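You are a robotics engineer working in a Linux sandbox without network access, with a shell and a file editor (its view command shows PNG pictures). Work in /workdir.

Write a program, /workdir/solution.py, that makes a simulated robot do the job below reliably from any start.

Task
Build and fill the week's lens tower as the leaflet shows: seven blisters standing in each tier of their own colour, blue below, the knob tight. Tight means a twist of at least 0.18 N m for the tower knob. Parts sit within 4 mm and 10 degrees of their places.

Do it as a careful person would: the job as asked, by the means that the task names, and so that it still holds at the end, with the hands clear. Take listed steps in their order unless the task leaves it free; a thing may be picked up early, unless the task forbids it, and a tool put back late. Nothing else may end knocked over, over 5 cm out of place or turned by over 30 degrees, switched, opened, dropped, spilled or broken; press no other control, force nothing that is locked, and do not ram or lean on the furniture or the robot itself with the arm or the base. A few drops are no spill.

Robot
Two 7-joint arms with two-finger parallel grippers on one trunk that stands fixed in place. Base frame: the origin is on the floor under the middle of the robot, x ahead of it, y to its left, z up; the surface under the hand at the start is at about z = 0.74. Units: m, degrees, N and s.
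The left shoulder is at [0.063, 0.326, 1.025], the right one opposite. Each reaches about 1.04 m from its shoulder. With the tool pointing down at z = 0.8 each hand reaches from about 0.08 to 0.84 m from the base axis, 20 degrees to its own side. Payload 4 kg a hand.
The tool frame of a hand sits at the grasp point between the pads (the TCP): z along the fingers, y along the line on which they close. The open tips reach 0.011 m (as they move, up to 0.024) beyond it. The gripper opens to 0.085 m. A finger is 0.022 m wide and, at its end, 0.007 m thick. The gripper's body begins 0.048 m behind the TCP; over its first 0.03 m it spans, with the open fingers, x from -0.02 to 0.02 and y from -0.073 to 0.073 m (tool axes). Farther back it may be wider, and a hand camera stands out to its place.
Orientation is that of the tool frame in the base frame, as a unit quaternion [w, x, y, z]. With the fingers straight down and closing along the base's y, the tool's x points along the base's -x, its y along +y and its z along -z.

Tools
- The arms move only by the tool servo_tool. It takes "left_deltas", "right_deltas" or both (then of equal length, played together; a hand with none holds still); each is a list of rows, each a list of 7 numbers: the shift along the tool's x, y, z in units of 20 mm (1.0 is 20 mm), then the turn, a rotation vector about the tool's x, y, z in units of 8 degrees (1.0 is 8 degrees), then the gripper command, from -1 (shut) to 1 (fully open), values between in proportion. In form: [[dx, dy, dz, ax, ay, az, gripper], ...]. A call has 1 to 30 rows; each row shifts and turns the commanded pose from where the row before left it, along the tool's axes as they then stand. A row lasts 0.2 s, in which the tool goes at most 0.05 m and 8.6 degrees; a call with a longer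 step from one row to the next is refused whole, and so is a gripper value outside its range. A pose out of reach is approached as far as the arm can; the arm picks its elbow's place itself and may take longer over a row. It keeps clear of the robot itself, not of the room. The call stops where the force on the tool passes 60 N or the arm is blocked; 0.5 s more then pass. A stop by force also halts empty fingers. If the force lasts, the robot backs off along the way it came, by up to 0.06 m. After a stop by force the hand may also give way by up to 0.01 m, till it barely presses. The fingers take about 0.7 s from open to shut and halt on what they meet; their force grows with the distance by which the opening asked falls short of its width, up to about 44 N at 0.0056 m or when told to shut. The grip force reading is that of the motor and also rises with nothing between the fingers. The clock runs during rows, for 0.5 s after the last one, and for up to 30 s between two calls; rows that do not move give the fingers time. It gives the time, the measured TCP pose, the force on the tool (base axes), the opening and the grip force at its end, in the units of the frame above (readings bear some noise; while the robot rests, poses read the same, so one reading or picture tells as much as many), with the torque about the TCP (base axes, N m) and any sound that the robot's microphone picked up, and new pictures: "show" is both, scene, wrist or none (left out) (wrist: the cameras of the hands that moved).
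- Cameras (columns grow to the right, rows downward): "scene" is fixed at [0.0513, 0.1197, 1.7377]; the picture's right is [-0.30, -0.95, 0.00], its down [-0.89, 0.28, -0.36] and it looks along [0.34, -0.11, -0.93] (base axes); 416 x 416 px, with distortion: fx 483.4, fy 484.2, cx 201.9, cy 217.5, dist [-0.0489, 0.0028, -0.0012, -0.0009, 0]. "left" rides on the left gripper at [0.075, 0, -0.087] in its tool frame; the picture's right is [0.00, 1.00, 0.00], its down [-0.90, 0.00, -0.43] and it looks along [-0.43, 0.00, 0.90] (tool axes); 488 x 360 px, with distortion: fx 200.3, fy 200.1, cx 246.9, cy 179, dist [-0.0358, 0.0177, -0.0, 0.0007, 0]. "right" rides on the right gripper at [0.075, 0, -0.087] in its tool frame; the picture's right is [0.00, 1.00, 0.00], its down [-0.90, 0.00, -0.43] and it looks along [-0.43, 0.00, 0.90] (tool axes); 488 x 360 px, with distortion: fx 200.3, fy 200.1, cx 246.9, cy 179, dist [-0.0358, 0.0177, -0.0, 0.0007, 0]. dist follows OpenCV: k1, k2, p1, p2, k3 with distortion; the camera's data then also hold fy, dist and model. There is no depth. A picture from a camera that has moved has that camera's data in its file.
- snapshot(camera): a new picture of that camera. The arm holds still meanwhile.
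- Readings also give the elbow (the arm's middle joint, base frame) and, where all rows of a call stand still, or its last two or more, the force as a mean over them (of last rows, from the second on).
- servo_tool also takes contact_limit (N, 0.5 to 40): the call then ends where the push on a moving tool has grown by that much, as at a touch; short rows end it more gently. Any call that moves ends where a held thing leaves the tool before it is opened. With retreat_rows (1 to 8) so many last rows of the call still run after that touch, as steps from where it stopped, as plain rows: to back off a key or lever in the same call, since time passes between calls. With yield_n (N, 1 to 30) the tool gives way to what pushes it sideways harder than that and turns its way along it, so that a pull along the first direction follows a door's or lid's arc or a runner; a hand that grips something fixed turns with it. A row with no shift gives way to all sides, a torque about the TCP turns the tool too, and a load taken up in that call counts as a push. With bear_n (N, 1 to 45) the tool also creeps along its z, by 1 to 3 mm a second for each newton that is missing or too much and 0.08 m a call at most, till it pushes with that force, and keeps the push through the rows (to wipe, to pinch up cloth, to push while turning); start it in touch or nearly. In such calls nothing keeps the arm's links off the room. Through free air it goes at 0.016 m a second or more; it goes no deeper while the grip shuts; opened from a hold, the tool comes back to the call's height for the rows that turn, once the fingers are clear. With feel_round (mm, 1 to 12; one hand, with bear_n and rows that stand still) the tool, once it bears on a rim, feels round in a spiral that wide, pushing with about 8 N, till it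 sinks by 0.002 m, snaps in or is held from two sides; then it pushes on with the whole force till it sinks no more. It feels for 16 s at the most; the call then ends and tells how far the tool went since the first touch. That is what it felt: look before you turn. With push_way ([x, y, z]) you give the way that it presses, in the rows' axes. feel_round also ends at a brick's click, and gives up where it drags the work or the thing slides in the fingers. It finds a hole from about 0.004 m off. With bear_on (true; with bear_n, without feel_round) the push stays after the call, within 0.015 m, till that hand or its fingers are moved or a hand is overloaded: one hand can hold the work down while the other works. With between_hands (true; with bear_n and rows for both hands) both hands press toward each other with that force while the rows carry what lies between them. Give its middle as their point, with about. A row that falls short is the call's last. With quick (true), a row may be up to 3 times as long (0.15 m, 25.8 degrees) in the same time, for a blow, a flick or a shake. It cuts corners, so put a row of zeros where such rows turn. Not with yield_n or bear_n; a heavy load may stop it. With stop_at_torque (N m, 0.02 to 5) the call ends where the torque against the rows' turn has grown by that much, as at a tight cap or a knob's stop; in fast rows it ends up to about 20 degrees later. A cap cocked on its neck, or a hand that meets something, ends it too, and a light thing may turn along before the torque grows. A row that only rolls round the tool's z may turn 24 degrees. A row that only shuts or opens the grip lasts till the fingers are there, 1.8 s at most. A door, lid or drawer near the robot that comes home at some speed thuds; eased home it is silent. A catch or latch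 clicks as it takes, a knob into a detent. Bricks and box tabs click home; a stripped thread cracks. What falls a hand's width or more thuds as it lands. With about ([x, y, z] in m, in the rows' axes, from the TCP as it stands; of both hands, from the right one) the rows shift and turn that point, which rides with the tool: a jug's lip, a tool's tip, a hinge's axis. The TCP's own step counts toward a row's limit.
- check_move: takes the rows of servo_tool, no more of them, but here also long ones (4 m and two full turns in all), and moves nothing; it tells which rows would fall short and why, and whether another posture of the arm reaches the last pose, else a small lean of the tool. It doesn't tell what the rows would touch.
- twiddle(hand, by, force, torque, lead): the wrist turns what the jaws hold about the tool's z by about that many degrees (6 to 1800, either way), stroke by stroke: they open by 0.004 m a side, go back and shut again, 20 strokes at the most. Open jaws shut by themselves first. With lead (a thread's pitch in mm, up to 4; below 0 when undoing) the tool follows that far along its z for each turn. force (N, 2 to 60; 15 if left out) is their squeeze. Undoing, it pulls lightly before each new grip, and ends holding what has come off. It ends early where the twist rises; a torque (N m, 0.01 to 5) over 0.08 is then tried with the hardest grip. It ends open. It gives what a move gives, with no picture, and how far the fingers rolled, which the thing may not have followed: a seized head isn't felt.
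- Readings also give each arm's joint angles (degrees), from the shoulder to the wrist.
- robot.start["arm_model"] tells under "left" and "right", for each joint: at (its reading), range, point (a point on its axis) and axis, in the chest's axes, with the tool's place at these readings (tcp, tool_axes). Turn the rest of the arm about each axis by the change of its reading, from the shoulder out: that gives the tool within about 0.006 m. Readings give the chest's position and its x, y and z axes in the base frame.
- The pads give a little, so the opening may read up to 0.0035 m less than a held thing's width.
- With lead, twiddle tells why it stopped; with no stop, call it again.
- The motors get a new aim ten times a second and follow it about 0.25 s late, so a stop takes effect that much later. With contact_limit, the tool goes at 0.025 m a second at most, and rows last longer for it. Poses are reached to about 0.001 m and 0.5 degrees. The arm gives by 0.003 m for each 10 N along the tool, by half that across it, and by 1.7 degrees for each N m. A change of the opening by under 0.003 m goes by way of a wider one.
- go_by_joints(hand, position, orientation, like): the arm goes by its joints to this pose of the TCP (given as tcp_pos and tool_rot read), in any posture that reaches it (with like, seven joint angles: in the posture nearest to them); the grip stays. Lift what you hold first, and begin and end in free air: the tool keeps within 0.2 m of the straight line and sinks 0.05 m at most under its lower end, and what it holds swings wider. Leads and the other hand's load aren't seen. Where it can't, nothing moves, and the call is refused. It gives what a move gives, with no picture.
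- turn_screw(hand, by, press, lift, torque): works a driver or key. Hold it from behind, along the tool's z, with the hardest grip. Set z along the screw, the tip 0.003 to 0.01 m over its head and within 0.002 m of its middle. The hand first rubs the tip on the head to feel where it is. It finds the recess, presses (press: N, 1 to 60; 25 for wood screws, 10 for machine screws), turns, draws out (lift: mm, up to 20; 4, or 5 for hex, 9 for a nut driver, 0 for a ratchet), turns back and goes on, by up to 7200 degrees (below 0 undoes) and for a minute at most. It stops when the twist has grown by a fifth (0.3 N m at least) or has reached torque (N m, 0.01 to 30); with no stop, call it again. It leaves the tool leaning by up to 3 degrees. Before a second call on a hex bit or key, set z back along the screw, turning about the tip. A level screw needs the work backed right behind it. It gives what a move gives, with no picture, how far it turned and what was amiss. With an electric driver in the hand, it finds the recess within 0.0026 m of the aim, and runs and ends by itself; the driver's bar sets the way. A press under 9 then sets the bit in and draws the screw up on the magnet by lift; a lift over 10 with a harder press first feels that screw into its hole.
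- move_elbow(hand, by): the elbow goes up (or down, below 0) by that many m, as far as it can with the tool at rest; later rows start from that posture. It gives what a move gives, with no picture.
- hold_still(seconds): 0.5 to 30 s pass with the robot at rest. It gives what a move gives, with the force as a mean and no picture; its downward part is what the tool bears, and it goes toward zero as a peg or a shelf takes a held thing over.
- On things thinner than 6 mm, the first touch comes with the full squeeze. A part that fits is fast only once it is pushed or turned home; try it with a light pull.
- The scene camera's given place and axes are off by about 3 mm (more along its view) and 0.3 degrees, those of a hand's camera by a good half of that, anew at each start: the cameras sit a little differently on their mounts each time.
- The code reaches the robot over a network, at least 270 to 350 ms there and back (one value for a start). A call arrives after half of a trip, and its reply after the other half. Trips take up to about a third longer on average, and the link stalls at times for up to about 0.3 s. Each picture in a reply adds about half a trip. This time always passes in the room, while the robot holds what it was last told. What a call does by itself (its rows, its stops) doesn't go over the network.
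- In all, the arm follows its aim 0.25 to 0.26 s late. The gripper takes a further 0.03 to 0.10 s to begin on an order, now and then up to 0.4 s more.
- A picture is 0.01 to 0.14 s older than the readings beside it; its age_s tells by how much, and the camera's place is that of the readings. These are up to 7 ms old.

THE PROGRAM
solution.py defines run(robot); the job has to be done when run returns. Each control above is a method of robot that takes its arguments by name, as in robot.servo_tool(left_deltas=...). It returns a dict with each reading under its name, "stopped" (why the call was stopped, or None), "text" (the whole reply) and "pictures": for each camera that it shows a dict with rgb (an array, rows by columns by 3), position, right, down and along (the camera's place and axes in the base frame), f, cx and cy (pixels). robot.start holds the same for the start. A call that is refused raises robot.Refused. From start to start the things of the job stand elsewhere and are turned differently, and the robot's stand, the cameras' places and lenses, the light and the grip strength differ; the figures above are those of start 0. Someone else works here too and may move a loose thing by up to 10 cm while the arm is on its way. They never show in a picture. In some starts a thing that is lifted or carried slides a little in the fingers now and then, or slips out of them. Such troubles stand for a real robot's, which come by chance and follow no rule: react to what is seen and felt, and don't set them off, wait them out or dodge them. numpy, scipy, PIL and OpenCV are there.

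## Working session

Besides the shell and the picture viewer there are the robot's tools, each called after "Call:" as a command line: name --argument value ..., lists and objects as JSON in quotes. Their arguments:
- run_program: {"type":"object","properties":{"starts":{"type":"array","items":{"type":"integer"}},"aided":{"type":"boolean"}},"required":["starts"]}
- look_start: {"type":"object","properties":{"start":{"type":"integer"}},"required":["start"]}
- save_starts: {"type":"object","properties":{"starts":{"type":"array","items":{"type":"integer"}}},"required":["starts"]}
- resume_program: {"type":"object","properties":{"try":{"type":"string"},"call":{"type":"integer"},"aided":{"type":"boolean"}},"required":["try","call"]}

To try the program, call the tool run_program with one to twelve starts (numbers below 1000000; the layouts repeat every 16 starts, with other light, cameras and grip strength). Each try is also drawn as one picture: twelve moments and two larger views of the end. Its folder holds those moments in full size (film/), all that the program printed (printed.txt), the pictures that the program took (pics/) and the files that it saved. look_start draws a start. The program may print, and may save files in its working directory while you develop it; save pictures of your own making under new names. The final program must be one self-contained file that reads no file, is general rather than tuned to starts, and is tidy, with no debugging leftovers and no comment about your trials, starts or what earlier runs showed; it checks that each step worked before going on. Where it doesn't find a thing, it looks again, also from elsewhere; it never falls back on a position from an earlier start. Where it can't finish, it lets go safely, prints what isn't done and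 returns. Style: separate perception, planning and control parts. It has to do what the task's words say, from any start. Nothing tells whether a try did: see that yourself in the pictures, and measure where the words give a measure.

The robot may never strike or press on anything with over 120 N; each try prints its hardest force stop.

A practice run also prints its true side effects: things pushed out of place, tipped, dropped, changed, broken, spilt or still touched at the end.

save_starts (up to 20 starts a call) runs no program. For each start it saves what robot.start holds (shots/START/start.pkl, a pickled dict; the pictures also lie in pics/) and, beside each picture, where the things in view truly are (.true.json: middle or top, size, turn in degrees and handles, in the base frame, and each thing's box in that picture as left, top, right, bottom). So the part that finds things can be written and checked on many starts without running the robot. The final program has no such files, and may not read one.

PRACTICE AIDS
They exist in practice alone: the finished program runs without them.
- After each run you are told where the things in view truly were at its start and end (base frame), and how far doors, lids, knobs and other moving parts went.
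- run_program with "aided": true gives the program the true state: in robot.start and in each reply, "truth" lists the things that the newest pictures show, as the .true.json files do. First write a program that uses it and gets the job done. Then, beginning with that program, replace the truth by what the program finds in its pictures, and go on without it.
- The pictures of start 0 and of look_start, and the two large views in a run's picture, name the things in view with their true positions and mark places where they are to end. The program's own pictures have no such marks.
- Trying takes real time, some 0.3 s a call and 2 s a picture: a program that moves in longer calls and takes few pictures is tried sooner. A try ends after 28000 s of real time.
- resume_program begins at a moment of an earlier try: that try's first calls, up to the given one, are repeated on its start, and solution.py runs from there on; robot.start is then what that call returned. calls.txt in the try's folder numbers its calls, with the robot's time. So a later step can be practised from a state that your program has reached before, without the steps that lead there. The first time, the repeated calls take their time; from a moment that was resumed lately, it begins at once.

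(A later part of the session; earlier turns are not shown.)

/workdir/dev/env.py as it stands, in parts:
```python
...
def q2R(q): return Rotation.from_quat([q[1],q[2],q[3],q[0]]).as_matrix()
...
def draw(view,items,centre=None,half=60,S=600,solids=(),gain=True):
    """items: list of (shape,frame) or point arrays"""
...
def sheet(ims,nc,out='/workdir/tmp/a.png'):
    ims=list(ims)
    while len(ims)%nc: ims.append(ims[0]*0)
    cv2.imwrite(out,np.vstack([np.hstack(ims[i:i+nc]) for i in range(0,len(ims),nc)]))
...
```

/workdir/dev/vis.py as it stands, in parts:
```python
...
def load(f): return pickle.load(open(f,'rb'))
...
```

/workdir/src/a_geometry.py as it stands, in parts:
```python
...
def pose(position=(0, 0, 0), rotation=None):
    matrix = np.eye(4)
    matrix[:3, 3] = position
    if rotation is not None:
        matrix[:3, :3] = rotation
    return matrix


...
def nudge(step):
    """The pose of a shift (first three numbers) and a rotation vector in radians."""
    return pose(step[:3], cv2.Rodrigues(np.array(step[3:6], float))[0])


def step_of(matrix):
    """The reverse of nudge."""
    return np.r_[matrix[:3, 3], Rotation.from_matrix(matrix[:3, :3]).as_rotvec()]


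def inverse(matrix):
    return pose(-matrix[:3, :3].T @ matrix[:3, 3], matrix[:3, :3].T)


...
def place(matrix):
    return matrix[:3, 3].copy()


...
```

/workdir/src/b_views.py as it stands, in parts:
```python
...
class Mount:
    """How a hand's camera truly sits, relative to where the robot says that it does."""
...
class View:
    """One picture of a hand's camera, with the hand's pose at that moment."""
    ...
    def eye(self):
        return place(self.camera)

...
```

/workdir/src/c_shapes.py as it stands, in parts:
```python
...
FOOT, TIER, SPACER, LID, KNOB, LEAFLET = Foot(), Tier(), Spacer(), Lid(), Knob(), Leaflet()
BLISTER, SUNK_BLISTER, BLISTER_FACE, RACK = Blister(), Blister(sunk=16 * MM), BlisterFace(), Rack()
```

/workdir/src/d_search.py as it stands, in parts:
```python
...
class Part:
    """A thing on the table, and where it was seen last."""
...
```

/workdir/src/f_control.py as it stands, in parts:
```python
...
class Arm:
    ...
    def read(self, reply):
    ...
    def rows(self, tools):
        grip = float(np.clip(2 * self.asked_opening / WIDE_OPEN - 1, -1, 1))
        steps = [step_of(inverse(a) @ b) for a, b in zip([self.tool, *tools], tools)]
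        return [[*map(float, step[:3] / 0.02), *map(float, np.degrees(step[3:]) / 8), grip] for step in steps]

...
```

Call:
run_program --starts '[0,2,7,11]'

```text
start 0: the program ran to its end; ended at 143 s after 72 calls; force stops 0; side effects: none; picture: runs/007_start0/film.png
truly, at the start (base frame, m): tower foot middle [0.471, 0.05, 0.829], turned -90.0 degrees; blue tier middle [0.494, 0.257, 0.765], turned -38.0 degrees; spacer ring middle [0.247, 0.346, 0.761], turned 165.0 degrees; blue lens blister middle [0.376, 0.165, 0.775], turned 0.0 degrees; blue lens blister middle [0.376, 0.217, 0.775], turned 0.0 degrees; blue lens blister middle [0.376, 0.269, 0.775], turned 0.0 degrees; blue lens blister middle [0.376, 0.321, 0.775], turned 0.0 degrees; blue lens blister middle [0.296, 0.191, 0.775], turned 0.0 degrees; blue lens blister middle [0.296, 0.243, 0.775], turned 0.0 degrees; blue lens blister middle [0.296, 0.295, 0.775], turned 0.0 degrees; purple tier middle [0.496, -0.118, 0.765], turned -90.0 degrees; spacer ring middle [0.314, -0.308, 0.753], turned -132.0 degrees; purple lens blister middle [0.376, -0.065, 0.775], turned -180.0 degrees; purple lens blister middle [0.376, -0.117, 0.775], turned -180.0 degrees; purple lens blister middle [0.376, -0.169, 0.775], turned -180.0 degrees; purple lens blister middle [0.376, -0.221, 0.775], turned -180.0 degrees
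truly, at the end (base frame, m): tower foot middle [0.471, 0.05, 0.829], turned -90.0 degrees; blue tier middle [0.471, 0.05, 0.781], turned -90.0 degrees; spacer ring middle [0.247, 0.346, 0.761], turned 165.0 degrees; blue lens blister middle [0.376, 0.165, 0.775], turned 0.0 degrees; blue lens blister middle [0.376, 0.217, 0.775], turned 0.0 degrees; blue lens blister middle [0.376, 0.269, 0.775], turned 0.0 degrees; blue lens blister middle [0.376, 0.321, 0.775], turned 0.0 degrees; blue lens blister middle [0.296, 0.191, 0.775], turned 0.0 degrees; blue lens blister middle [0.296, 0.243, 0.775], turned 0.0 degrees; blue lens blister middle [0.296, 0.295, 0.775], turned 0.0 degrees; purple tier middle [0.496, -0.118, 0.765], turned -90.0 degrees; spacer ring middle [0.314, -0.308, 0.753], turned -132.0 degrees; purple lens blister middle [0.376, -0.065, 0.775], turned -180.0 degrees; purple lens blister middle [0.376, -0.117, 0.775], turned -180.0 degrees; purple lens blister middle [0.376, -0.169, 0.775], turned -180.0 degrees; purple lens blister middle [0.376, -0.221, 0.775], turned -180.0 degrees
, line 1383, in build
    self.thread(tier, tier_lean)
    ~~~~~~~~~~~^^^^^^^^^^^^^^^^^
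  File "solution.py", line 1301, in thread
    self.check_tower(arm, arm.look())
    ~~~~~~~~~~~~~~~~^^^^^^^^^^^^^^^^^
  File "solution.py", line 1177, in check_tower
    solids = [*self.solids(without=[mark, self.foot]), *(self.foot.masks(self.foot.pose) if tiers else []), *hiding]
                                                         ^^^^^^^^^^^^^^^
AttributeError: 'Part' object has no attribute 'masks'

start 2: the program ran to its end; ended at 130 s after 68 calls; force stops 0; side effects: none; picture: runs/007_start2/film.png
truly, at the start (base frame, m): tower foot middle [0.531, 0.0, 0.829], turned -90.0 degrees; blue tier middle [0.567, 0.184, 0.765], turned 94.0 degrees; spacer ring middle [0.59, 0.28, 0.761], turned -90.0 degrees; blue lens blister middle [0.435, 0.115, 0.775], turned 0.0 degrees; blue lens blister middle [0.435, 0.167, 0.775], turned 0.0 degrees; blue lens blister middle [0.435, 0.219, 0.775], turned 0.0 degrees; blue lens blister middle [0.435, 0.271, 0.775], turned 0.0 degrees; blue lens blister middle [0.355, 0.141, 0.775], turned 0.0 degrees; blue lens blister middle [0.355, 0.193, 0.775], turned 0.0 degrees; blue lens blister middle [0.355, 0.245, 0.775], turned 0.0 degrees; purple tier middle [0.596, -0.36, 0.762], turned -107.0 degrees; spacer ring middle [0.399, -0.333, 0.757], turned 56.0 degrees; purple lens blister middle [0.436, -0.115, 0.775], turned -180.0 degrees; purple lens blister middle [0.436, -0.167, 0.775], turned -180.0 degrees; purple lens blister middle [0.436, -0.219, 0.775], turned -180.0 degrees; purple lens blister middle [0.436, -0.271, 0.775], turned -180.0 degrees
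truly, at the end (base frame, m): tower foot middle [0.531, 0.0, 0.829], turned -90.0 degrees; blue tier middle [0.531, 0.0, 0.781], turned 64.0 degrees; blue lens blister middle [0.435, 0.115, 0.775], turned 0.0 degrees; blue lens blister middle [0.355, 0.141, 0.775], turned 0.0 degrees; purple tier middle [0.596, -0.36, 0.762], turned -107.0 degrees; spacer ring middle [0.399, -0.333, 0.757], turned 56.0 degrees; purple lens blister middle [0.436, -0.115, 0.775], turned -180.0 degrees; purple lens blister middle [0.436, -0.167, 0.775], turned -180.0 degrees; purple lens blister middle [0.436, -0.219, 0.775], turned -180.0 degrees; purple lens blister middle [0.436, -0.271, 0.775], turned -180.0 degrees; purple lens blister middle [0.356, -0.141, 0.775], turned -180.0 degrees; purple lens blister middle [0.356, -0.193, 0.775], turned -180.0 degrees; purple lens blister middle [0.356, -0.245, 0.775], turned -180.0 degrees; dust cover middle [0.366, 0.0, 0.756], turned -90.0 degrees; tower knob middle [0.337, -0.306, 0.758], turned 10.0 degrees; brown work board middle [0.466, 0.0, 0.752], turned -90.0 degrees
, line 1383, in build
    self.thread(tier, tier_lean)
    ~~~~~~~~~~~^^^^^^^^^^^^^^^^^
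  File "solution.py", line 1301, in thread
    self.check_tower(arm, arm.look())
    ~~~~~~~~~~~~~~~~^^^^^^^^^^^^^^^^^
  File "solution.py", line 1177, in check_tower
    solids = [*self.solids(without=[mark, self.foot]), *(self.foot.masks(self.foot.pose) if tiers else []), *hiding]
                                                         ^^^^^^^^^^^^^^^
AttributeError: 'Part' object has no attribute 'masks'

start 7: the program ran to its end; ended at 145 s after 76 calls; force stops 0; side effects: none; picture: runs/007_start7/film.png
truly, at the start (base frame, m): tower foot middle [0.471, 0.05, 0.829], turned -90.0 degrees; blue tier middle [0.511, 0.227, 0.765], turned -70.0 degrees; spacer ring middle [0.484, 0.343, 0.761], turned 141.0 degrees; blue lens blister middle [0.376, 0.165, 0.775], turned 0.0 degrees; blue lens blister middle [0.376, 0.217, 0.775], turned 0.0 degrees; blue lens blister middle [0.376, 0.269, 0.775], turned 0.0 degrees; blue lens blister middle [0.376, 0.321, 0.775], turned 0.0 degrees; blue lens blister middle [0.296, 0.191, 0.775], turned 0.0 degrees; blue lens blister middle [0.296, 0.243, 0.775], turned 0.0 degrees; blue lens blister middle [0.296, 0.295, 0.775], turned 0.0 degrees; purple tier middle [0.496, -0.118, 0.765], turned -90.0 degrees; spacer ring middle [0.268, -0.282, 0.757], turned -19.0 degrees; purple lens blister middle [0.376, -0.065, 0.775], turned 180.0 degrees; purple lens blister middle [0.376, -0.117, 0.775], turned 180.0 degrees; purple lens blister middle [0.376, -0.169, 0.775], turned 180.0 degrees; purple lens blister middle [0.376, -0.221, 0.775], turned 180.0 degrees
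truly, at the end (base frame, m): tower foot middle [0.471, 0.05, 0.829], turned -90.0 degrees; blue tier middle [0.47, 0.049, 0.781], turned -141.0 degrees; spacer ring middle [0.484, 0.343, 0.761], turned 141.0 degrees; blue lens blister middle [0.376, 0.165, 0.775], turned 0.0 degrees; blue lens blister middle [0.376, 0.217, 0.775], turned 0.0 degrees; blue lens blister middle [0.376, 0.269, 0.775], turned 0.0 degrees; blue lens blister middle [0.376, 0.321, 0.775], turned 0.0 degrees; blue lens blister middle [0.296, 0.191, 0.775], turned 0.0 degrees; blue lens blister middle [0.296, 0.243, 0.775], turned 0.0 degrees; blue lens blister middle [0.296, 0.295, 0.775], turned 0.0 degrees; purple tier middle [0.496, -0.118, 0.765], turned -90.0 degrees; spacer ring middle [0.268, -0.282, 0.757], turned -19.0 degrees; purple lens blister middle [0.376, -0.065, 0.775], turned 180.0 degrees; purple lens blister middle [0.376, -0.117, 0.775], turned 180.0 degrees; purple lens blister middle [0.376, -0.169, 0.775], turned 180.0 degrees; purple lens blister middle [0.376, -0.221, 0.775], turned 180.0 degrees
, line 1383, in build
    self.thread(tier, tier_lean)
    ~~~~~~~~~~~^^^^^^^^^^^^^^^^^
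  File "solution.py", line 1301, in thread
    self.check_tower(arm, arm.look())
    ~~~~~~~~~~~~~~~~^^^^^^^^^^^^^^^^^
  File "solution.py", line 1177, in check_tower
    solids = [*self.solids(without=[mark, self.foot]), *(self.foot.masks(self.foot.pose) if tiers else []), *hiding]
                                                         ^^^^^^^^^^^^^^^
AttributeError: 'Part' object has no attribute 'masks'

start 11: the program ran to its end; ended at 37 s after 18 calls; force stops 0; side effects: none; picture: runs/007_start11/film.png
truly, at the start (base frame, m): tower foot middle [0.594, -0.054, 0.829], turned 13.0 degrees; blue tier middle [0.596, 0.118, 0.765], turned -90.0 degrees; spacer ring middle [0.656, 0.216, 0.761], turned -172.0 degrees; blue lens blister middle [0.476, 0.065, 0.775], turned 0.0 degrees; blue lens blister middle [0.476, 0.117, 0.775], turned 0.0 degrees; blue lens blister middle [0.476, 0.169, 0.775], turned 0.0 degrees; blue lens blister middle [0.476, 0.221, 0.775], turned 0.0 degrees; blue lens blister middle [0.396, 0.091, 0.775], turned 0.0 degrees; blue lens blister middle [0.396, 0.143, 0.775], turned 0.0 degrees; blue lens blister middle [0.396, 0.195, 0.775], turned 0.0 degrees; purple tier middle [0.685, -0.375, 0.763], turned -156.0 degrees; spacer ring middle [0.384, -0.408, 0.753], turned -123.0 degrees; purple lens blister middle [0.476, -0.165, 0.775], turned -180.0 degrees; purple lens blister middle [0.476, -0.217, 0.775], turned -180.0 degrees; purple lens blister middle [0.476, -0.269, 0.775], turned -180.0 degrees; purple lens blister middle [0.476, -0.321, 0.775], turned -180.0 degrees
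truly, at the end (base frame, m): tower foot middle [0.594, -0.054, 0.829], turned 13.0 degrees; blue tier middle [0.596, 0.118, 0.765], turned -90.0 degrees; spacer ring middle [0.656, 0.216, 0.761], turned -172.0 degrees; blue lens blister middle [0.476, 0.065, 0.775], turned 0.0 degrees; blue lens blister middle [0.476, 0.117, 0.775], turned 0.0 degrees; blue lens blister middle [0.476, 0.169, 0.775], turned 0.0 degrees; blue lens blister middle [0.476, 0.221, 0.775], turned 0.0 degrees; blue lens blister middle [0.396, 0.091, 0.775], turned 0.0 degrees; blue lens blister middle [0.396, 0.143, 0.775], turned 0.0 degrees; blue lens blister middle [0.396, 0.195, 0.775], turned 0.0 degrees; purple tier middle [0.685, -0.375, 0.763], turned -156.0 degrees; spacer ring middle [0.384, -0.408, 0.753], turned -123.0 degrees; purple lens blister middle [0.476, -0.165, 0.775], turned -180.0 degrees; purple lens blister middle [0.476, -0.217, 0.775], turned -180.0 degrees; purple lens blister middle [0.476, -0.269, 0.775], turned -180.0 degrees; purple lens blister middle [0.476, -0.321, 0.775], turned -180.0 degrees
Not done: no spacer in sight
```

```bash
cd /workdir && grep -v -e recognise -e 'blister?' -e '^ ' runs/007_start0/notes.txt | cut -c1-210; for s in 2 7; do grep -e mount -e hold -e lower -e closed -e 'tower ' -e check  runs/007_start$s/notes.txt | grep -v '^ ' | cut -c1-200; done; tail -8 runs/007_start11/notes.txt | cut -c1-200; ls runs/007_start0/pics | tail -3
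```

```text
[1 8 p0] go_by_joints stopped None
[10 21 p2] go_by_joints stopped None
[30 58 p8] mount right [-0.2  0.1  1. ] [-0.3  0.1  0. ] [1. 1. 1. 1.] (495.6 -118.0 746.6 y25.8 t0.2)
[45 90 p12] mount left [-1.   0.4  0.5] [-0.4  0.1  0. ] [1. 1. 1. 1.] (493.1 256.2 747.2 y26.9 t0.1)
[48 99 p13] tower foot share 0.94 n 110 moved [-0.2 -0.   0. ] 0.0
[48 99 p13] foot (470.1 48.6 748.0 y-24.9 t0.0)
[53 108 p14] grip blue tier (492.9 263.2 794.9 y-90.0 t146.0) costs [0. 0. 0.] clear 55.0 [-11.2  38.5   3.8 105.7 -44.8  55.3 -42.6]
[54 108 p15] pregrasp blue tier (array([0.9, 1. ]), '(493.0 256.1 748.0 y26.8 t0.0)')
[60 117 p15] closed 32.8 [ 0.  -0.4  1.3] [-0.4  0.4 -0.5]
[62 119 p16] hold blue tier op 32.8 share 0.92 n 203 [-1.5  0.5 -0.6] [ 0.1  0.3 -0. ] in tool [ 0.1 -1.6  0.6]
[65 124 p17] hold blue tier op 32.8 share 0.88 n 202 [-0.9 -1.2 -0. ] [-0.2  0.3 -0.1] in tool [-1.2 -0.3  0.9]
[65 124 p17] tower foot share 1.00 n 58 moved [-0.1  1.  -0. ] 0.0
[65 124 p17] post clearance 6.4 [ 14.   42.   -5.6  67.5 -24.2  90.2 -53.1]
[69 139 p17] lower blue tier None gap [-1.1 -1.3  0.3] F [ 3.2 -0.7  1.6] op 32.8
[72 142 p18] Traceback (most recent call last):
AttributeError: 'Part' object has no attribute 'masks'

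[72 142 p18] end cpu 20
[30 50 p8] mount right [-0.6 -0.4  0.9] [-0.2  0.2  0. ] [1.  1.  1.  0.9] (596.2 -359.1 741.5 y9.2 t4.7)
[45 84 p12] mount left [-2.2  0.4  1.1] [-0.1  0.1  0. ] [1. 1. 1. 1.] (568.3 183.1 747.4 y4.0 t0.1)
[48 91 p13] tower foot share 0.98 n 110 moved [0.3 0.2 0. ] 0.0
[57 105 p15] closed 33.4 [-1.6 -0.1  1.2] [1.2 0.7 0.5]
[59 107 p16] hold blue tier op 33.4 share 0.87 n 189 [ 1.4 -0.9 -0.7] [ 0.2 -0.1  0.2] in tool [-0.3  1.5  1.1]
[62 111 p17] hold blue tier op 33.4 share 0.87 n 189 [ 1.7 -1.  -0.4] [-0.1 -0.1  0.3] in tool [-0.5  1.8  0.9]
[62 111 p17] tower foot share 0.98 n 65 moved [ 0.3  0.4 -0. ] -0.0
[65 126 p17] lower blue tier stopped in row 22 (left hand): the force on the tool changed by as much as was asked; the commanded pose now lies on the row's line, as far along as the tool got gap [-0.7
[30 52 p8] mount right [ 0.8  1.3 -2.7] [-0.1 -0.1 -0. ] [1. 1. 1. 1.] (495.8 -117.7 746.6 y25.8 t0.1)
[52 98 p14] mount left [0.7 0.6 0.7] [-0.4  0.2  0. ] [1. 1. 1. 1.] (509.7 227.7 747.2 y45.7 t0.1)
[55 105 p15] tower foot share 0.98 n 110 moved [-0.1  0.1  0. ] -0.0
[65 120 p17] closed 33.4 [0.7 0.2 0.7] [-0.2  0.1 -0.5]
[67 121 p18] hold blue tier op 33.4 share 0.91 n 208 [-0.6  1.9 -0.2] [-0.1  0.  -0.1] in tool [-1.3  1.1  1.1]
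[70 126 p19] hold blue tier op 33.4 share 0.95 n 209 [-2.2 -0.3 -0.2] [-0.2 -0.   0.1] in tool [ 0.8  2.  -0.4]
[70 126 p19] tower foot share 1.00 n 59 moved [-0.1 -0.4 -0. ] 0.0
[73 140 p19] lower blue tier None gap [-0.   0.4 -0.2] F [4.4 2.6 1.7] op 33.4
[10 28 p2] go_by_joints stopped None
[18 36 p4] recognise Foot 2 score 0.72 share 0.75 (595.1 -54.1 740.0 y0.0 t0.0)
[18 36 p4] recognise Tier 2 score 0.85 share 0.99 (595.9 116.6 748.0 y25.7 t0.0)
[18 36 p4] recognise Tier 1 score 0.74 share 1.00 (683.4 -377.1 740.3 y10.5 t6.1)
[18 36 p4] recognise Lid 1 score 0.84 share 1.00 (404.3 -53.0 748.0 y0.0 t0.0)
[18 36 p4] recognise Spacer 1 score 0.64 share 0.43 (383.8 -410.5 740.0 y-0.1 t0.0)
[18 36 p4] recognise Spacer 2 score 0.74 share 0.97 (656.0 214.0 748.0 y-0.0 t0.0)
[18 36 p4] end cpu 6
082_left.png
091_left.json
091_left.png
```

```bash
cd /workdir && cat >> dev/env.py <<'E'
SH={'Foot':FOOT,'Tier':TIER,'Spacer':SPACER,'Lid':LID,'Knob':KNOB,'Blister':SUNK_BLISTER,'Leaflet':LEAFLET,'Rack':RACK}
class Log:
    def __init__(s,d):
        s.d=d if d.startswith('/') else '/workdir/runs/'+d; s.L=pickle.load(open(s.d+'/log.pkl','rb')); s.P={}
        for i,e in enumerate(s.L):
            for c,p in e.get('pics',{}).items(): s.P[p['no']]=(i,c,p,e.get('state'))
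        s.files=[f for f in sorted(glob.glob(s.d+'/pics/*.png')) if not os.path.basename(f).startswith('000_')]
        s.files.sort(key=lambda f:int(os.path.basename(f).split('_')[0]))
    def view(s,n,mount=None):
        i,c,p,st=s.P[n]; m=mount or Mount()
        if mount is None: m.error=st['mount']
        v=View({**p,'rgb':cv2.imread(s.files[n-1])[:,:,::-1]},st['tool'],st['opening'],m); v.state=st; v.call=i+1
        v.parts=[Part(a,SH.get(b),a.split()[0],f) for a,b,f in st['parts']]; return v
def full(v,w=488): return cv2.resize(np.clip(v.rgb[::-1,::-1,::-1]*150,0,255).astype(np.uint8),(w,w*360//488),interpolation=cv2.INTER_AREA if w<488 else cv2.INTER_CUBIC)
E
python - <<'E'
exec(open('/workdir/dev/env.py').read())
L=Log('007_start0'); print(len(L.files),len(L.P))
for n in range(9,19):
    v=L.view(n); print(n,v.call,place(inverse(v.tool)@v.stated)*1e3,np.degrees(step_of(inverse(v.tool)@v.stated)[3:]),L.P[n][2]['age_s'],L.L[v.call-1]['reply'].get('taken'))
ims=[]
for r,ns in (('007_start0',(15,16,17,18)),('007_start7',(17,18,19,20))):
    L=Log(r)
    for n in ns:
        v=L.view(n); h=v.state['hold']
        ims.append(draw(v,[(TIER,v.tool@h)],half=110,S=480) if h is not None and n in(16,18) and (r,n)!=('007_start0',18) else cv2.resize(full(v)[:,64:424],(480,480)))
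sheet(ims,4)
E
```

```text
18 18
9 36 [ 75.7   -0.3  -88.11] [-19.87 -19.95  88.44] 0.045 
10 39 [ 75.81   0.95 -87.72] [-20.01 -19.9   88.43] 0.045 
11 42 [ 75.1    1.36 -88.12] [-19.98 -20.03  88.62] 0.04 
12 45 [ 74.37  -1.01 -87.68] [-20.05 -20.06  88.4 ] 0.022 
13 48 [ 74.08  -0.66 -87.82] [-20.03 -20.02  88.41] 0.052 
14 51 [ 74.05  -0.09 -87.79] [-19.95 -20.08  88.46] 0.025 
15 54 [ 73.62  -0.76 -87.47] [-19.79 -19.95  88.39] 0.021 
16 62 [ 74.42  -0.94 -87.05] [-20.02 -20.06  88.31] 0.022 
17 65 [ 73.39   0.22 -86.73] [-20.23 -20.08  88.43] 0.032 
18 72 [ 74.51   0.4  -86.6 ] [-20.16 -20.22  88.35] 0.045 
```

View /workdir/tmp/a.png

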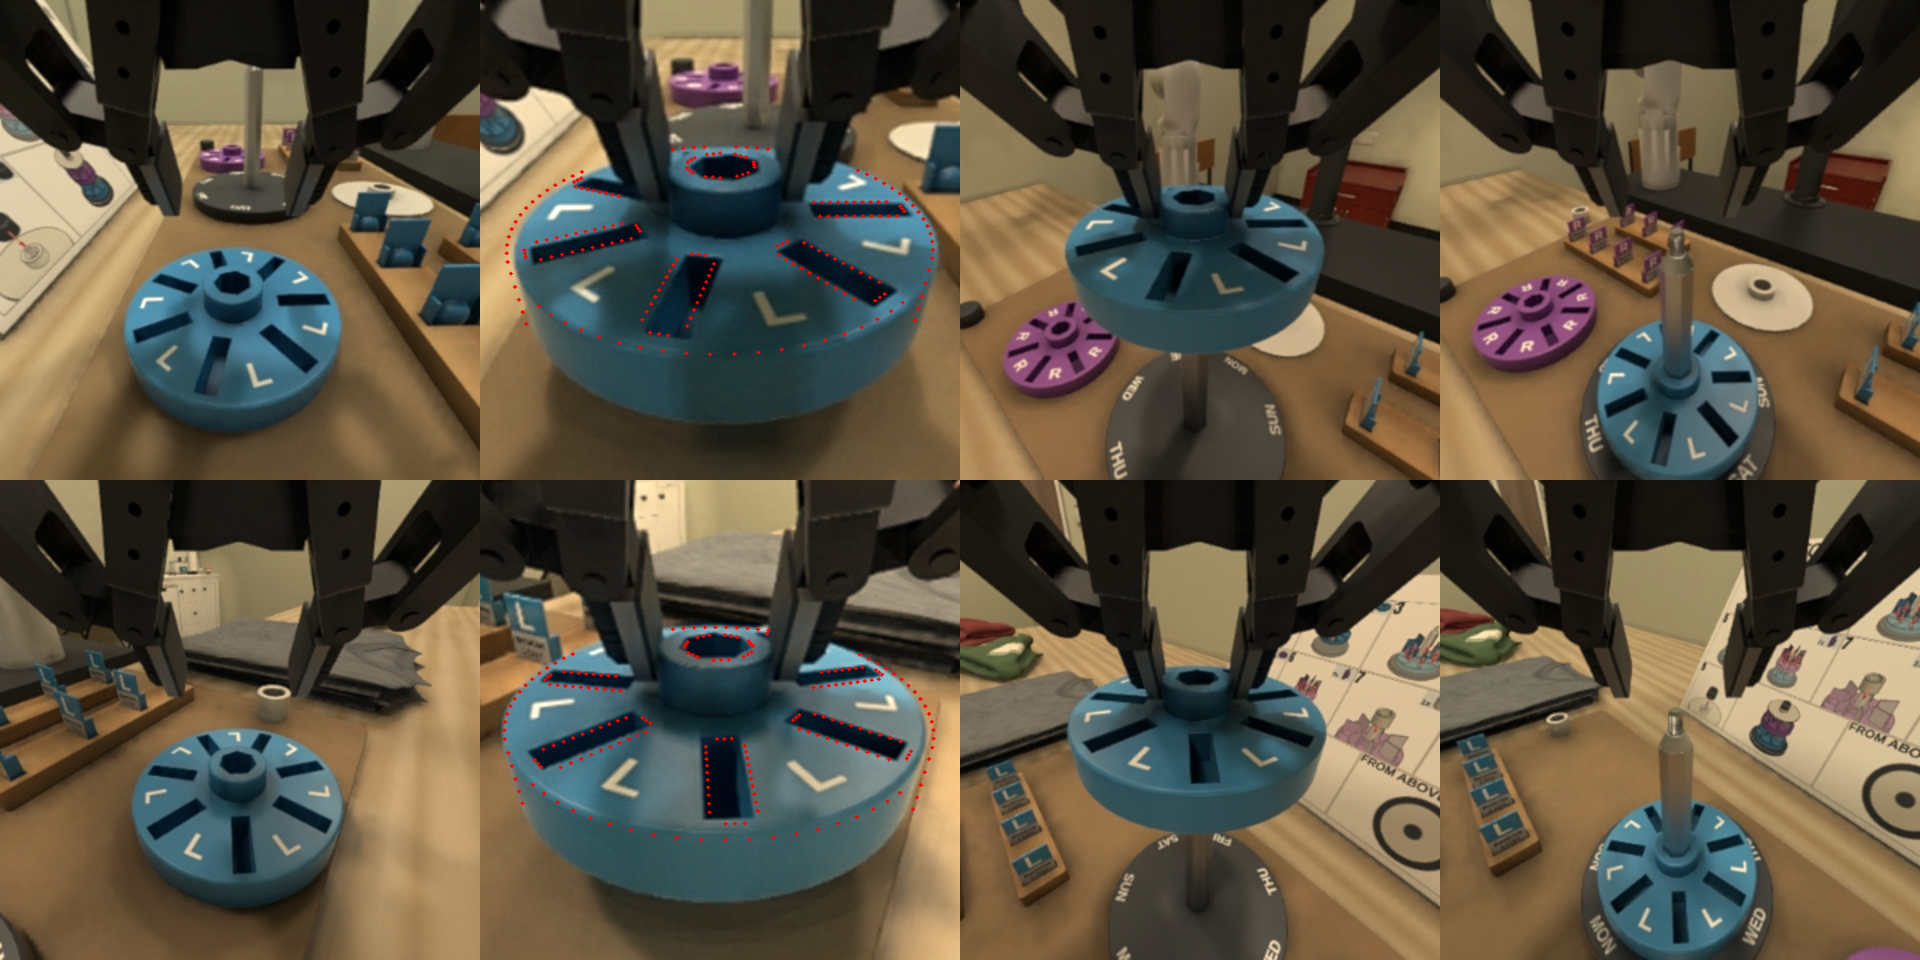

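```bash
cd /workdir && cat > tmp/m8.py <<'E'
exec(open('/workdir/dev/env.py').read())
for run in sys.argv[1:]:
  L=Log(run); h='left'; C=None; rows=[]; T=None
  for i,e in enumerate(L.L):
    r=e.get('reply',{})
    if h+'_tcp_pos' in r: T=pose(r[h+'_tcp_pos'],q2R(r[h+'_tool_rot']))
    if e['name']=='go_by_joints' and e['args']['hand']==h: C=pose(e['args']['position'],q2R(e['args']['orientation']))
    if e['name']=='servo_tool' and h+'_deltas' in e['args']:
        if r['stopped']: break
        for d in e['args'][h+'_deltas']: C=C@nudge(np.r_[np.array(d[:3])*0.02,np.radians(np.array(d[3:6])*8)])
        rows.append([i+1,len(e['args'][h+'_deltas']),C.copy(),T.copy(),None])
    if h in e.get('pics',{}):
        p=e['pics'][h]; rows[-1][4]=pose(p['position'],np.array([p['right'],p['down'],p['along']]).T)
  S=[inverse(r[2])@r[4] for r in rows if r[4] is not None]; M=S[0]@nudge(np.mean([step_of(inverse(S[0])@s) for s in S],0))
  print(run)
  for n,k,C,T,K in rows:
    f=lambda A:'%s %s'%((place(A)-place(C))*1e3,np.degrees(step_of(A@inverse(C))[3:]))
    print(n,k,'read-cmd',f(T),'| cam-cmd',f(K@inverse(M)) if K is not None else '')
E
python tmp/m8.py 007_start0 007_start7 | cut -c1-130; python - <<'E'
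import pickle
L=pickle.load(open('/workdir/runs/007_start0/log.pkl','rb'))
print(L[61]['reply']); print(L[60]['reply']['text'])
E
```

```text
007_start0
3 4 read-cmd [1.67 1.35 2.54] [-0.    0.11 -0.  ] | cam-cmd [0.8  0.25 2.9 ] [-0.02  0.14  0.1 ]
6 7 read-cmd [ 0.77 -0.35 -1.66] [ 0.11 -0.11 -0.23] | cam-cmd [-0.5  -2.26 -1.72] [ 0.09 -0.04 -0.17]
9 12 read-cmd [ 0.85 -2.45 -1.56] [ 0.04 -0.02 -0.09] | cam-cmd 
35 10 read-cmd [-1.62  1.92  1.05] [-0.1   0.06  0.18] | cam-cmd [-2.08  0.56  1.66] [-0.18  0.14  0.13]
38 13 read-cmd [-0.3  -2.8  -1.41] [-0.03  0.15 -0.13] | cam-cmd [-0.41 -4.02 -1.12] [-0.11  0.21 -0.15]
41 16 read-cmd [-1.55 -1.11  0.12] [-0.26 -0.13  0.11] | cam-cmd [-1.2  -1.59  0.94] [-0.24 -0.14 -0.13]
44 16 read-cmd [ 0.34 -1.1  -2.2 ] [ 0.22 -0.05 -0.1 ] | cam-cmd [-0.94 -2.12 -1.8 ] [ 0.16 -0.08 -0.13]
47 10 read-cmd [3.35 2.42 1.52] [-0.18  0.2   0.06] | cam-cmd [2.15 1.67 2.04] [-0.21  0.18  0.04]
50 7 read-cmd [-0.72  1.62  0.97] [-0.02  0.19  0.22] | cam-cmd [-1.55  0.87  1.42] [-0.03  0.25  0.13]
53 9 read-cmd [-0.75 -0.52 -0.86] [-0.3   0.02 -0.06] | cam-cmd [-2.2  -1.33 -0.43] [-0.14  0.09 -0.12]
55 1 read-cmd [-0.5  -1.44 -2.47] [-0.35  0.27  0.2 ] | cam-cmd 
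56 6 read-cmd [ 0.16 -0.45 -0.58] [ 0.03 -0.1  -0.19] | cam-cmd 
57 1 read-cmd [0.92 0.68 0.22] [ 0.08  0.15 -0.19] | cam-cmd 
58 1 read-cmd [-0.23 -0.5  -0.68] [-0.05 -0.08 -0.12] | cam-cmd 
59 1 read-cmd [-0.67 -0.48 -0.47] [ 0.08  0.1  -0.09] | cam-cmd 
60 1 read-cmd [ 0.13 -0.58 -0.07] [ 0.08 -0.05 -0.04] | cam-cmd 
61 4 read-cmd [-0.1  -1.03  0.53] [ 0.08  0.1  -0.09] | cam-cmd [-1.54 -1.54  0.59] [ 0.03  0.16 -0.05]
64 15 read-cmd [ 0.74  0.01 -1.84] [0.05 0.09 0.  ] | cam-cmd [-0.65 -0.84 -1.21] [-0.16  0.16  0.03]
66 1 read-cmd [-0.56 -1.   -0.83] [ 0.19 -0.2   0.  ] | cam-cmd 
67 1 read-cmd [ 0.08 -0.92 -1.02] [-0.02  0.16  0.04] | cam-cmd 
68 30 read-cmd [-1.3  -2.3   0.42] [ 0.13 -0.31  0.16] | cam-cmd 
69 22 read-cmd [-1.41 -2.3   1.29] [0.06 0.   0.07] | cam-cmd 
70 1 read-cmd [-2.51 -2.    0.29] [0.1  0.01 0.17] | cam-cmd 
71 5 read-cmd [ 0.32 -2.71 -0.51] [ 0.18 -0.23  0.16] | cam-cmd [-0.4  -3.04 -0.53] [ 0.05 -0.03  0.13]
007_start7
3 4 read-cmd [-0.75 -0.43  0.78] [ 0.11 -0.23 -0.  ] | cam-cmd [-1.51 -0.79  0.17] [ 0.05 -0.17  0.11]
6 5 read-cmd [-1.05 -0.43 -0.72] [-0.11  0.11  0.  ] | cam-cmd [-1.95 -0.59 -1.  ] [-0.05  0.05  0.14]
9 12 read-cmd [-1.2   0.23  0.19] [-0.07 -0.14 -0.11] | cam-cmd 
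35 11 read-cmd [-0.87 -0.59 -0.36] [ 0.1   0.14 -0.1 ] | cam-cmd [-1.14 -0.59 -0.72] [0.1  0.16 0.  ]
38 14 read-cmd [-0.45 -0.59  0.61] [-0.16  0.18 -0.15] | cam-cmd [-0.87  0.84  0.3 ] [-0.12  0.11 -0.11]
41 16 read-cmd [-0.19 -0.42  0.67] [-0.05 -0.04  0.13] | cam-cmd [-1.9   1.16  0.41] [ 0.01 -0.04  0.05]
44 16 read-cmd [ 0.06 -1.05  0.29] [-0.02 -0.2   0.08] | cam-cmd [-1.79 -1.14 -0.18] [ 0.08 -0.09  0.05]
47 30 read-cmd [-1.15 -0.02  0.79] [-0.01 -0.07 -0.26] | cam-cmd 
48 6 read-cmd [-1.19 -0.33  0.09] [-0.05 -0.09 -0.27] | cam-cmd [-1.33 -0.45 -0.22] [-0.12 -0.1   0.01]
51 14 read-cmd [-0.8  -0.6  -0.83] [ 0.04 -0.16 -0.16] | cam-cmd [-1.39  1.13 -1.45] [-0.01 -0.19 -0.06]
54 8 read-cmd [-0.69 -0.32 -0.17] [ 0.4  -0.23 -0.06] | cam-cmd [-1.4   1.05 -0.35] [ 0.18 -0.18 -0.13]
57 6 read-cmd [-0.93 -1.63  0.49] [ 0.   -0.   -0.16] | cam-cmd [-1.45 -0.44  0.13] [-0.01 -0.03 -0.14]
60 9 read-cmd [-0.51 -2.04  0.89] [ 0.36 -0.14  0.02] | cam-cmd [-1.11  0.16  0.88] [ 0.12 -0.22  0.01]
62 1 read-cmd [ 0.09 -1.83  1.49] [ 0.18 -0.01 -0.29] | cam-cmd 
63 6 read-cmd [-0.06 -0.62  0.39] [-0.09  0.21 -0.12] | cam-cmd 
64 1 read-cmd [-0.32 -0.98  0.79] [-0.06  0.01 -0.01] | cam-cmd 
65 1 read-cmd [-0.12 -0.78  0.89] [-0.02 -0.14 -0.06] | cam-cmd 
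66 4 read-cmd [-0.8  -1.47  0.09] [-0.06  0.01 -0.01] | cam-cmd [-1.88  1.19  0.19] [-0.05 -0.06  0.07]
69 16 read-cmd [-0.32 -1.03 -0.12] [ 0.28 -0.16 -0.06] | cam-cmd [-0.21 -0.2  -0.12] [ 0.18 -0.2   0.06]
71 1 read-cmd [-0.39 -0.7  -0.27] [ 0.22 -0.3  -0.32] | cam-cmd 
72 30 read-cmd [0.31 0.19 0.89] [ 0.53 -0.3   0.04] | cam-cmd 
73 22 read-cmd [0.4  0.26 1.49] [ 0.23 -0.36 -0.02] | cam-cmd 
74 1 read-cmd [0.4  0.26 1.39] [ 0.18 -0.26 -0.  ] | cam-cmd 
75 5 read-cmd [-2.5  -3.47  1.29] [0.13 0.39 0.03] | cam-cmd [-2.2  -3.41  1.15] [0.22 0.35 0.03]
{'stopped': None, 'text': 'taken', 'taken': ''}
time: 118.9
left_tcp_pos: [0.4932, 0.263, 0.8261]
left_tool_rot: [0.205, 0.676, 0.677, -0.207]
left_ft_force: [-0.7, -0.5, -0.7]
left_wrist_torque: [0.02, -0.01, -0.03]
left_opening: 0.0328
left_grasp_force: 43.9
left_joint angles: [-11.4, 40.3, 3.7, 106.2, -45.7, 53.4, -41.3]
left_elbow: [0.3275, 0.3899, 1.3432]
right_tcp_pos: [0.359, -0.4598, 1.0644]
right_tool_rot: [0.0, 0.609, 0.793, 0.003]
right_ft_force: [0.2, 0.7, 0.9]
right_wrist_torque: [-0.02, 0.02, 0.03]
right_opening: 0.0852
right_grasp_force: 0.0
right_joint angles: [-16.1, 2.4, 8.4, 100.8, -0.7, 76.8, 129.5]
right_elbow: [0.0778, -0.3423, 1.4458]
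left joints allow a turn about the tool's z of: [320.0, -150.0]
chest position: [-0.0002, -0.0001, 1.0248]
chest axes: [[1.0, 0.0, 0.0], [0.0, 1.0, 0.0], [0.0, 0.0, 1.0]]
```

```bash
cd /workdir && cat > tmp/m9.py <<'E'
exec(open('/workdir/dev/env.py').read())
for h in ('left','right'):
  ALL=[]
  for st in [0,2,4,5,7,8,9,11,12,14,17,22]:
    T=[];K=[]
    for f in sorted(glob.glob(f'runs/006_start{st}/{h}_*.pkl')):
        d=pickle.load(open(f,'rb')); p=d['pic']; T.append(pose(d['tcp'],q2R(d['rot']))); K.append(pose(p['position'],np.array([p['right'],p['down'],p['along']]).T))
    A=np.vstack([np.c_[t[:3,:3],np.eye(3)] for t in T]); b=np.concatenate([place(k)-place(t) for t,k in zip(T,K)])*1e3
    x=np.linalg.solve(A.T@A+np.diag([0,0,0,1e-6,1e-6,1]),A.T@b); r=(A@x-b).reshape(-1,3)
    S=np.array([Rotation.from_matrix((inverse(t)@k)[:3,:3]).as_euler('yxz',degrees=True) if 0 else [np.degrees(np.arctan2(-(inverse(t)@k)[0,2],(inverse(t)@k)[2,2])),np.degrees((inverse(t)@k)[1,2]),np.degrees((inverse(t)@k)[0,0])] for t,k in zip(T,K)])
    print(h,st,'tool',x[:3],'base',x[3:],'res',r.std(0),'ang',S.mean(0),S.std(0)); ALL.append(np.r_[x[:3],S.mean(0)])
  print(np.mean(ALL,0),np.std(ALL,0))
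E
python tmp/m9.py; cat start0/pics/000_left.json
```

```text
left 0 tool [ 75.08   0.06 -87.48] base [-0.5  -0.75  0.16] res [0.2  0.23 0.29] ang [25.47 -0.04 -0.04] [0.06 0.06 0.05]
left 2 tool [ 75.15   0.07 -87.62] base [ 1.03 -0.67  0.21] res [0.28 0.3  0.24] ang [25.5   0.03  0.03] [0.06 0.07 0.07]
left 4 tool [ 75.13  -0.04 -87.65] base [-1.3   0.01  0.16] res [0.27 0.28 0.16] ang [25.48  0.01  0.03] [0.07 0.05 0.05]
left 5 tool [ 75.     0.08 -87.68] base [ 1.19 -0.76  0.15] res [0.22 0.23 0.2 ] ang [25.47  0.    0.04] [0.05 0.07 0.06]
left 7 tool [ 75.15   0.09 -87.65] base [-1.13  0.65  0.19] res [0.19 0.14 0.28] ang [25.53 -0.    0.02] [0.04 0.05 0.04]
left 8 tool [ 75.12  -0.09 -87.58] base [0.7  0.58 0.06] res [0.18 0.16 0.22] ang [25.52  0.02  0.02] [0.05 0.04 0.07]
left 9 tool [ 75.01   0.06 -87.44] base [-1.    0.65  0.19] res [0.22 0.31 0.19] ang [25.49 -0.03 -0.09] [0.08 0.05 0.07]
left 11 tool [ 75.16   0.05 -87.61] base [ 0.32 -1.21  0.13] res [0.24 0.28 0.18] ang [25.51 -0.08 -0.11] [0.08 0.08 0.05]
left 12 tool [ 75.08  -0.05 -87.56] base [-0.5  -0.74  0.1 ] res [0.31 0.26 0.22] ang [25.48  0.07  0.13] [0.06 0.06 0.07]
left 14 tool [ 75.06   0.04 -87.55] base [-1.04  0.21  0.07] res [0.33 0.17 0.25] ang [25.52 -0.03 -0.05] [0.11 0.06 0.06]
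left 17 tool [ 75.12  -0.02 -87.67] base [1.02 0.25 0.02] res [0.16 0.22 0.26] ang [25.51 -0.01  0.01] [0.08 0.06 0.07]
left 22 tool [ 75.13   0.05 -87.53] base [-0.79  0.7   0.09] res [0.2  0.19 0.28] ang [25.47  0.01  0.03] [0.08 0.04 0.05]
[ 75.1    0.02 -87.58  25.5   -0.     0.  ] [0.05 0.06 0.07 0.02 0.04 0.06]
right 0 tool [ 74.97  -0.02 -86.31] base [-0.17 -0.11  0.01] res [0.22 0.22 0.26] ang [25.48  0.01 -0.04] [0.07 0.05 0.05]
right 2 tool [ 75.12   0.12 -86.24] base [ 0.05 -0.31 -0.04] res [0.17 0.29 0.26] ang [25.49  0.02  0.01] [0.06 0.05 0.03]
right 4 tool [ 75.15  -0.11 -86.01] base [-0.28  0.18 -0.04] res [0.15 0.24 0.24] ang [25.46  0.06  0.05] [0.07 0.06 0.06]
right 5 tool [ 74.99   0.02 -86.  ] base [ 0.03 -0.22 -0.07] res [0.26 0.17 0.33] ang [25.49  0.06  0.02] [0.04 0.06 0.05]
right 7 tool [ 75.22  -0.06 -86.22] base [-0.    0.31 -0.08] res [0.24 0.25 0.25] ang [25.49  0.04  0.03] [0.07 0.07 0.06]
right 8 tool [ 75.05  -0.15 -86.61] base [ 0.03 -0.01 -0.04] res [0.16 0.24 0.14] ang [25.51  0.05  0.05] [0.05 0.06 0.05]
right 9 tool [ 75.11   0.   -86.36] base [-0.03  0.15 -0.04] res [0.2  0.19 0.17] ang [25.52  0.01 -0.1 ] [0.04 0.07 0.06]
right 11 tool [ 75.13  -0.03 -86.17] base [-0.09 -0.24 -0.06] res [0.23 0.27 0.21] ang [25.51 -0.09 -0.11] [0.04 0.05 0.05]
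right 12 tool [ 74.97   0.02 -86.61] base [-0.18 -0.1  -0.  ] res [0.29 0.26 0.21] ang [25.44  0.07  0.11] [0.05 0.06 0.05]
right 14 tool [ 75.04  -0.05 -86.38] base [-0.13  0.15 -0.04] res [0.18 0.23 0.22] ang [25.52 -0.06 -0.05] [0.06 0.07 0.06]
right 17 tool [ 75.08   0.07 -86.48] base [ 0.13 -0.06 -0.02] res [0.24 0.24 0.23] ang [25.5  -0.02 -0.  ] [0.09 0.03 0.06]
right 22 tool [ 74.97  -0.08 -86.57] base [-0.14  0.1  -0.  ] res [0.22 0.22 0.17] ang [25.47  0.05  0.01] [0.07 0.04 0.04]
[ 75.07  -0.02 -86.33  25.49   0.02  -0.  ] [0.08 0.07 0.2  0.02 0.05 0.06]
{"position": [0.4029, 0.2567, 1.115], "right": [-0.0016, 1.0, -0.0013], "down": [0.9026, 0.0021, 0.4305], "along": [0.4305, -0.0005, -0.9026], "f": 200.3, "cx": 246.9, "cy": 179.0, "fy": 200.1, "dist": [-0.0358, 0.0177, -0.0, 0.0007, 0], "model": "radial", "age_s": 0.035}
```

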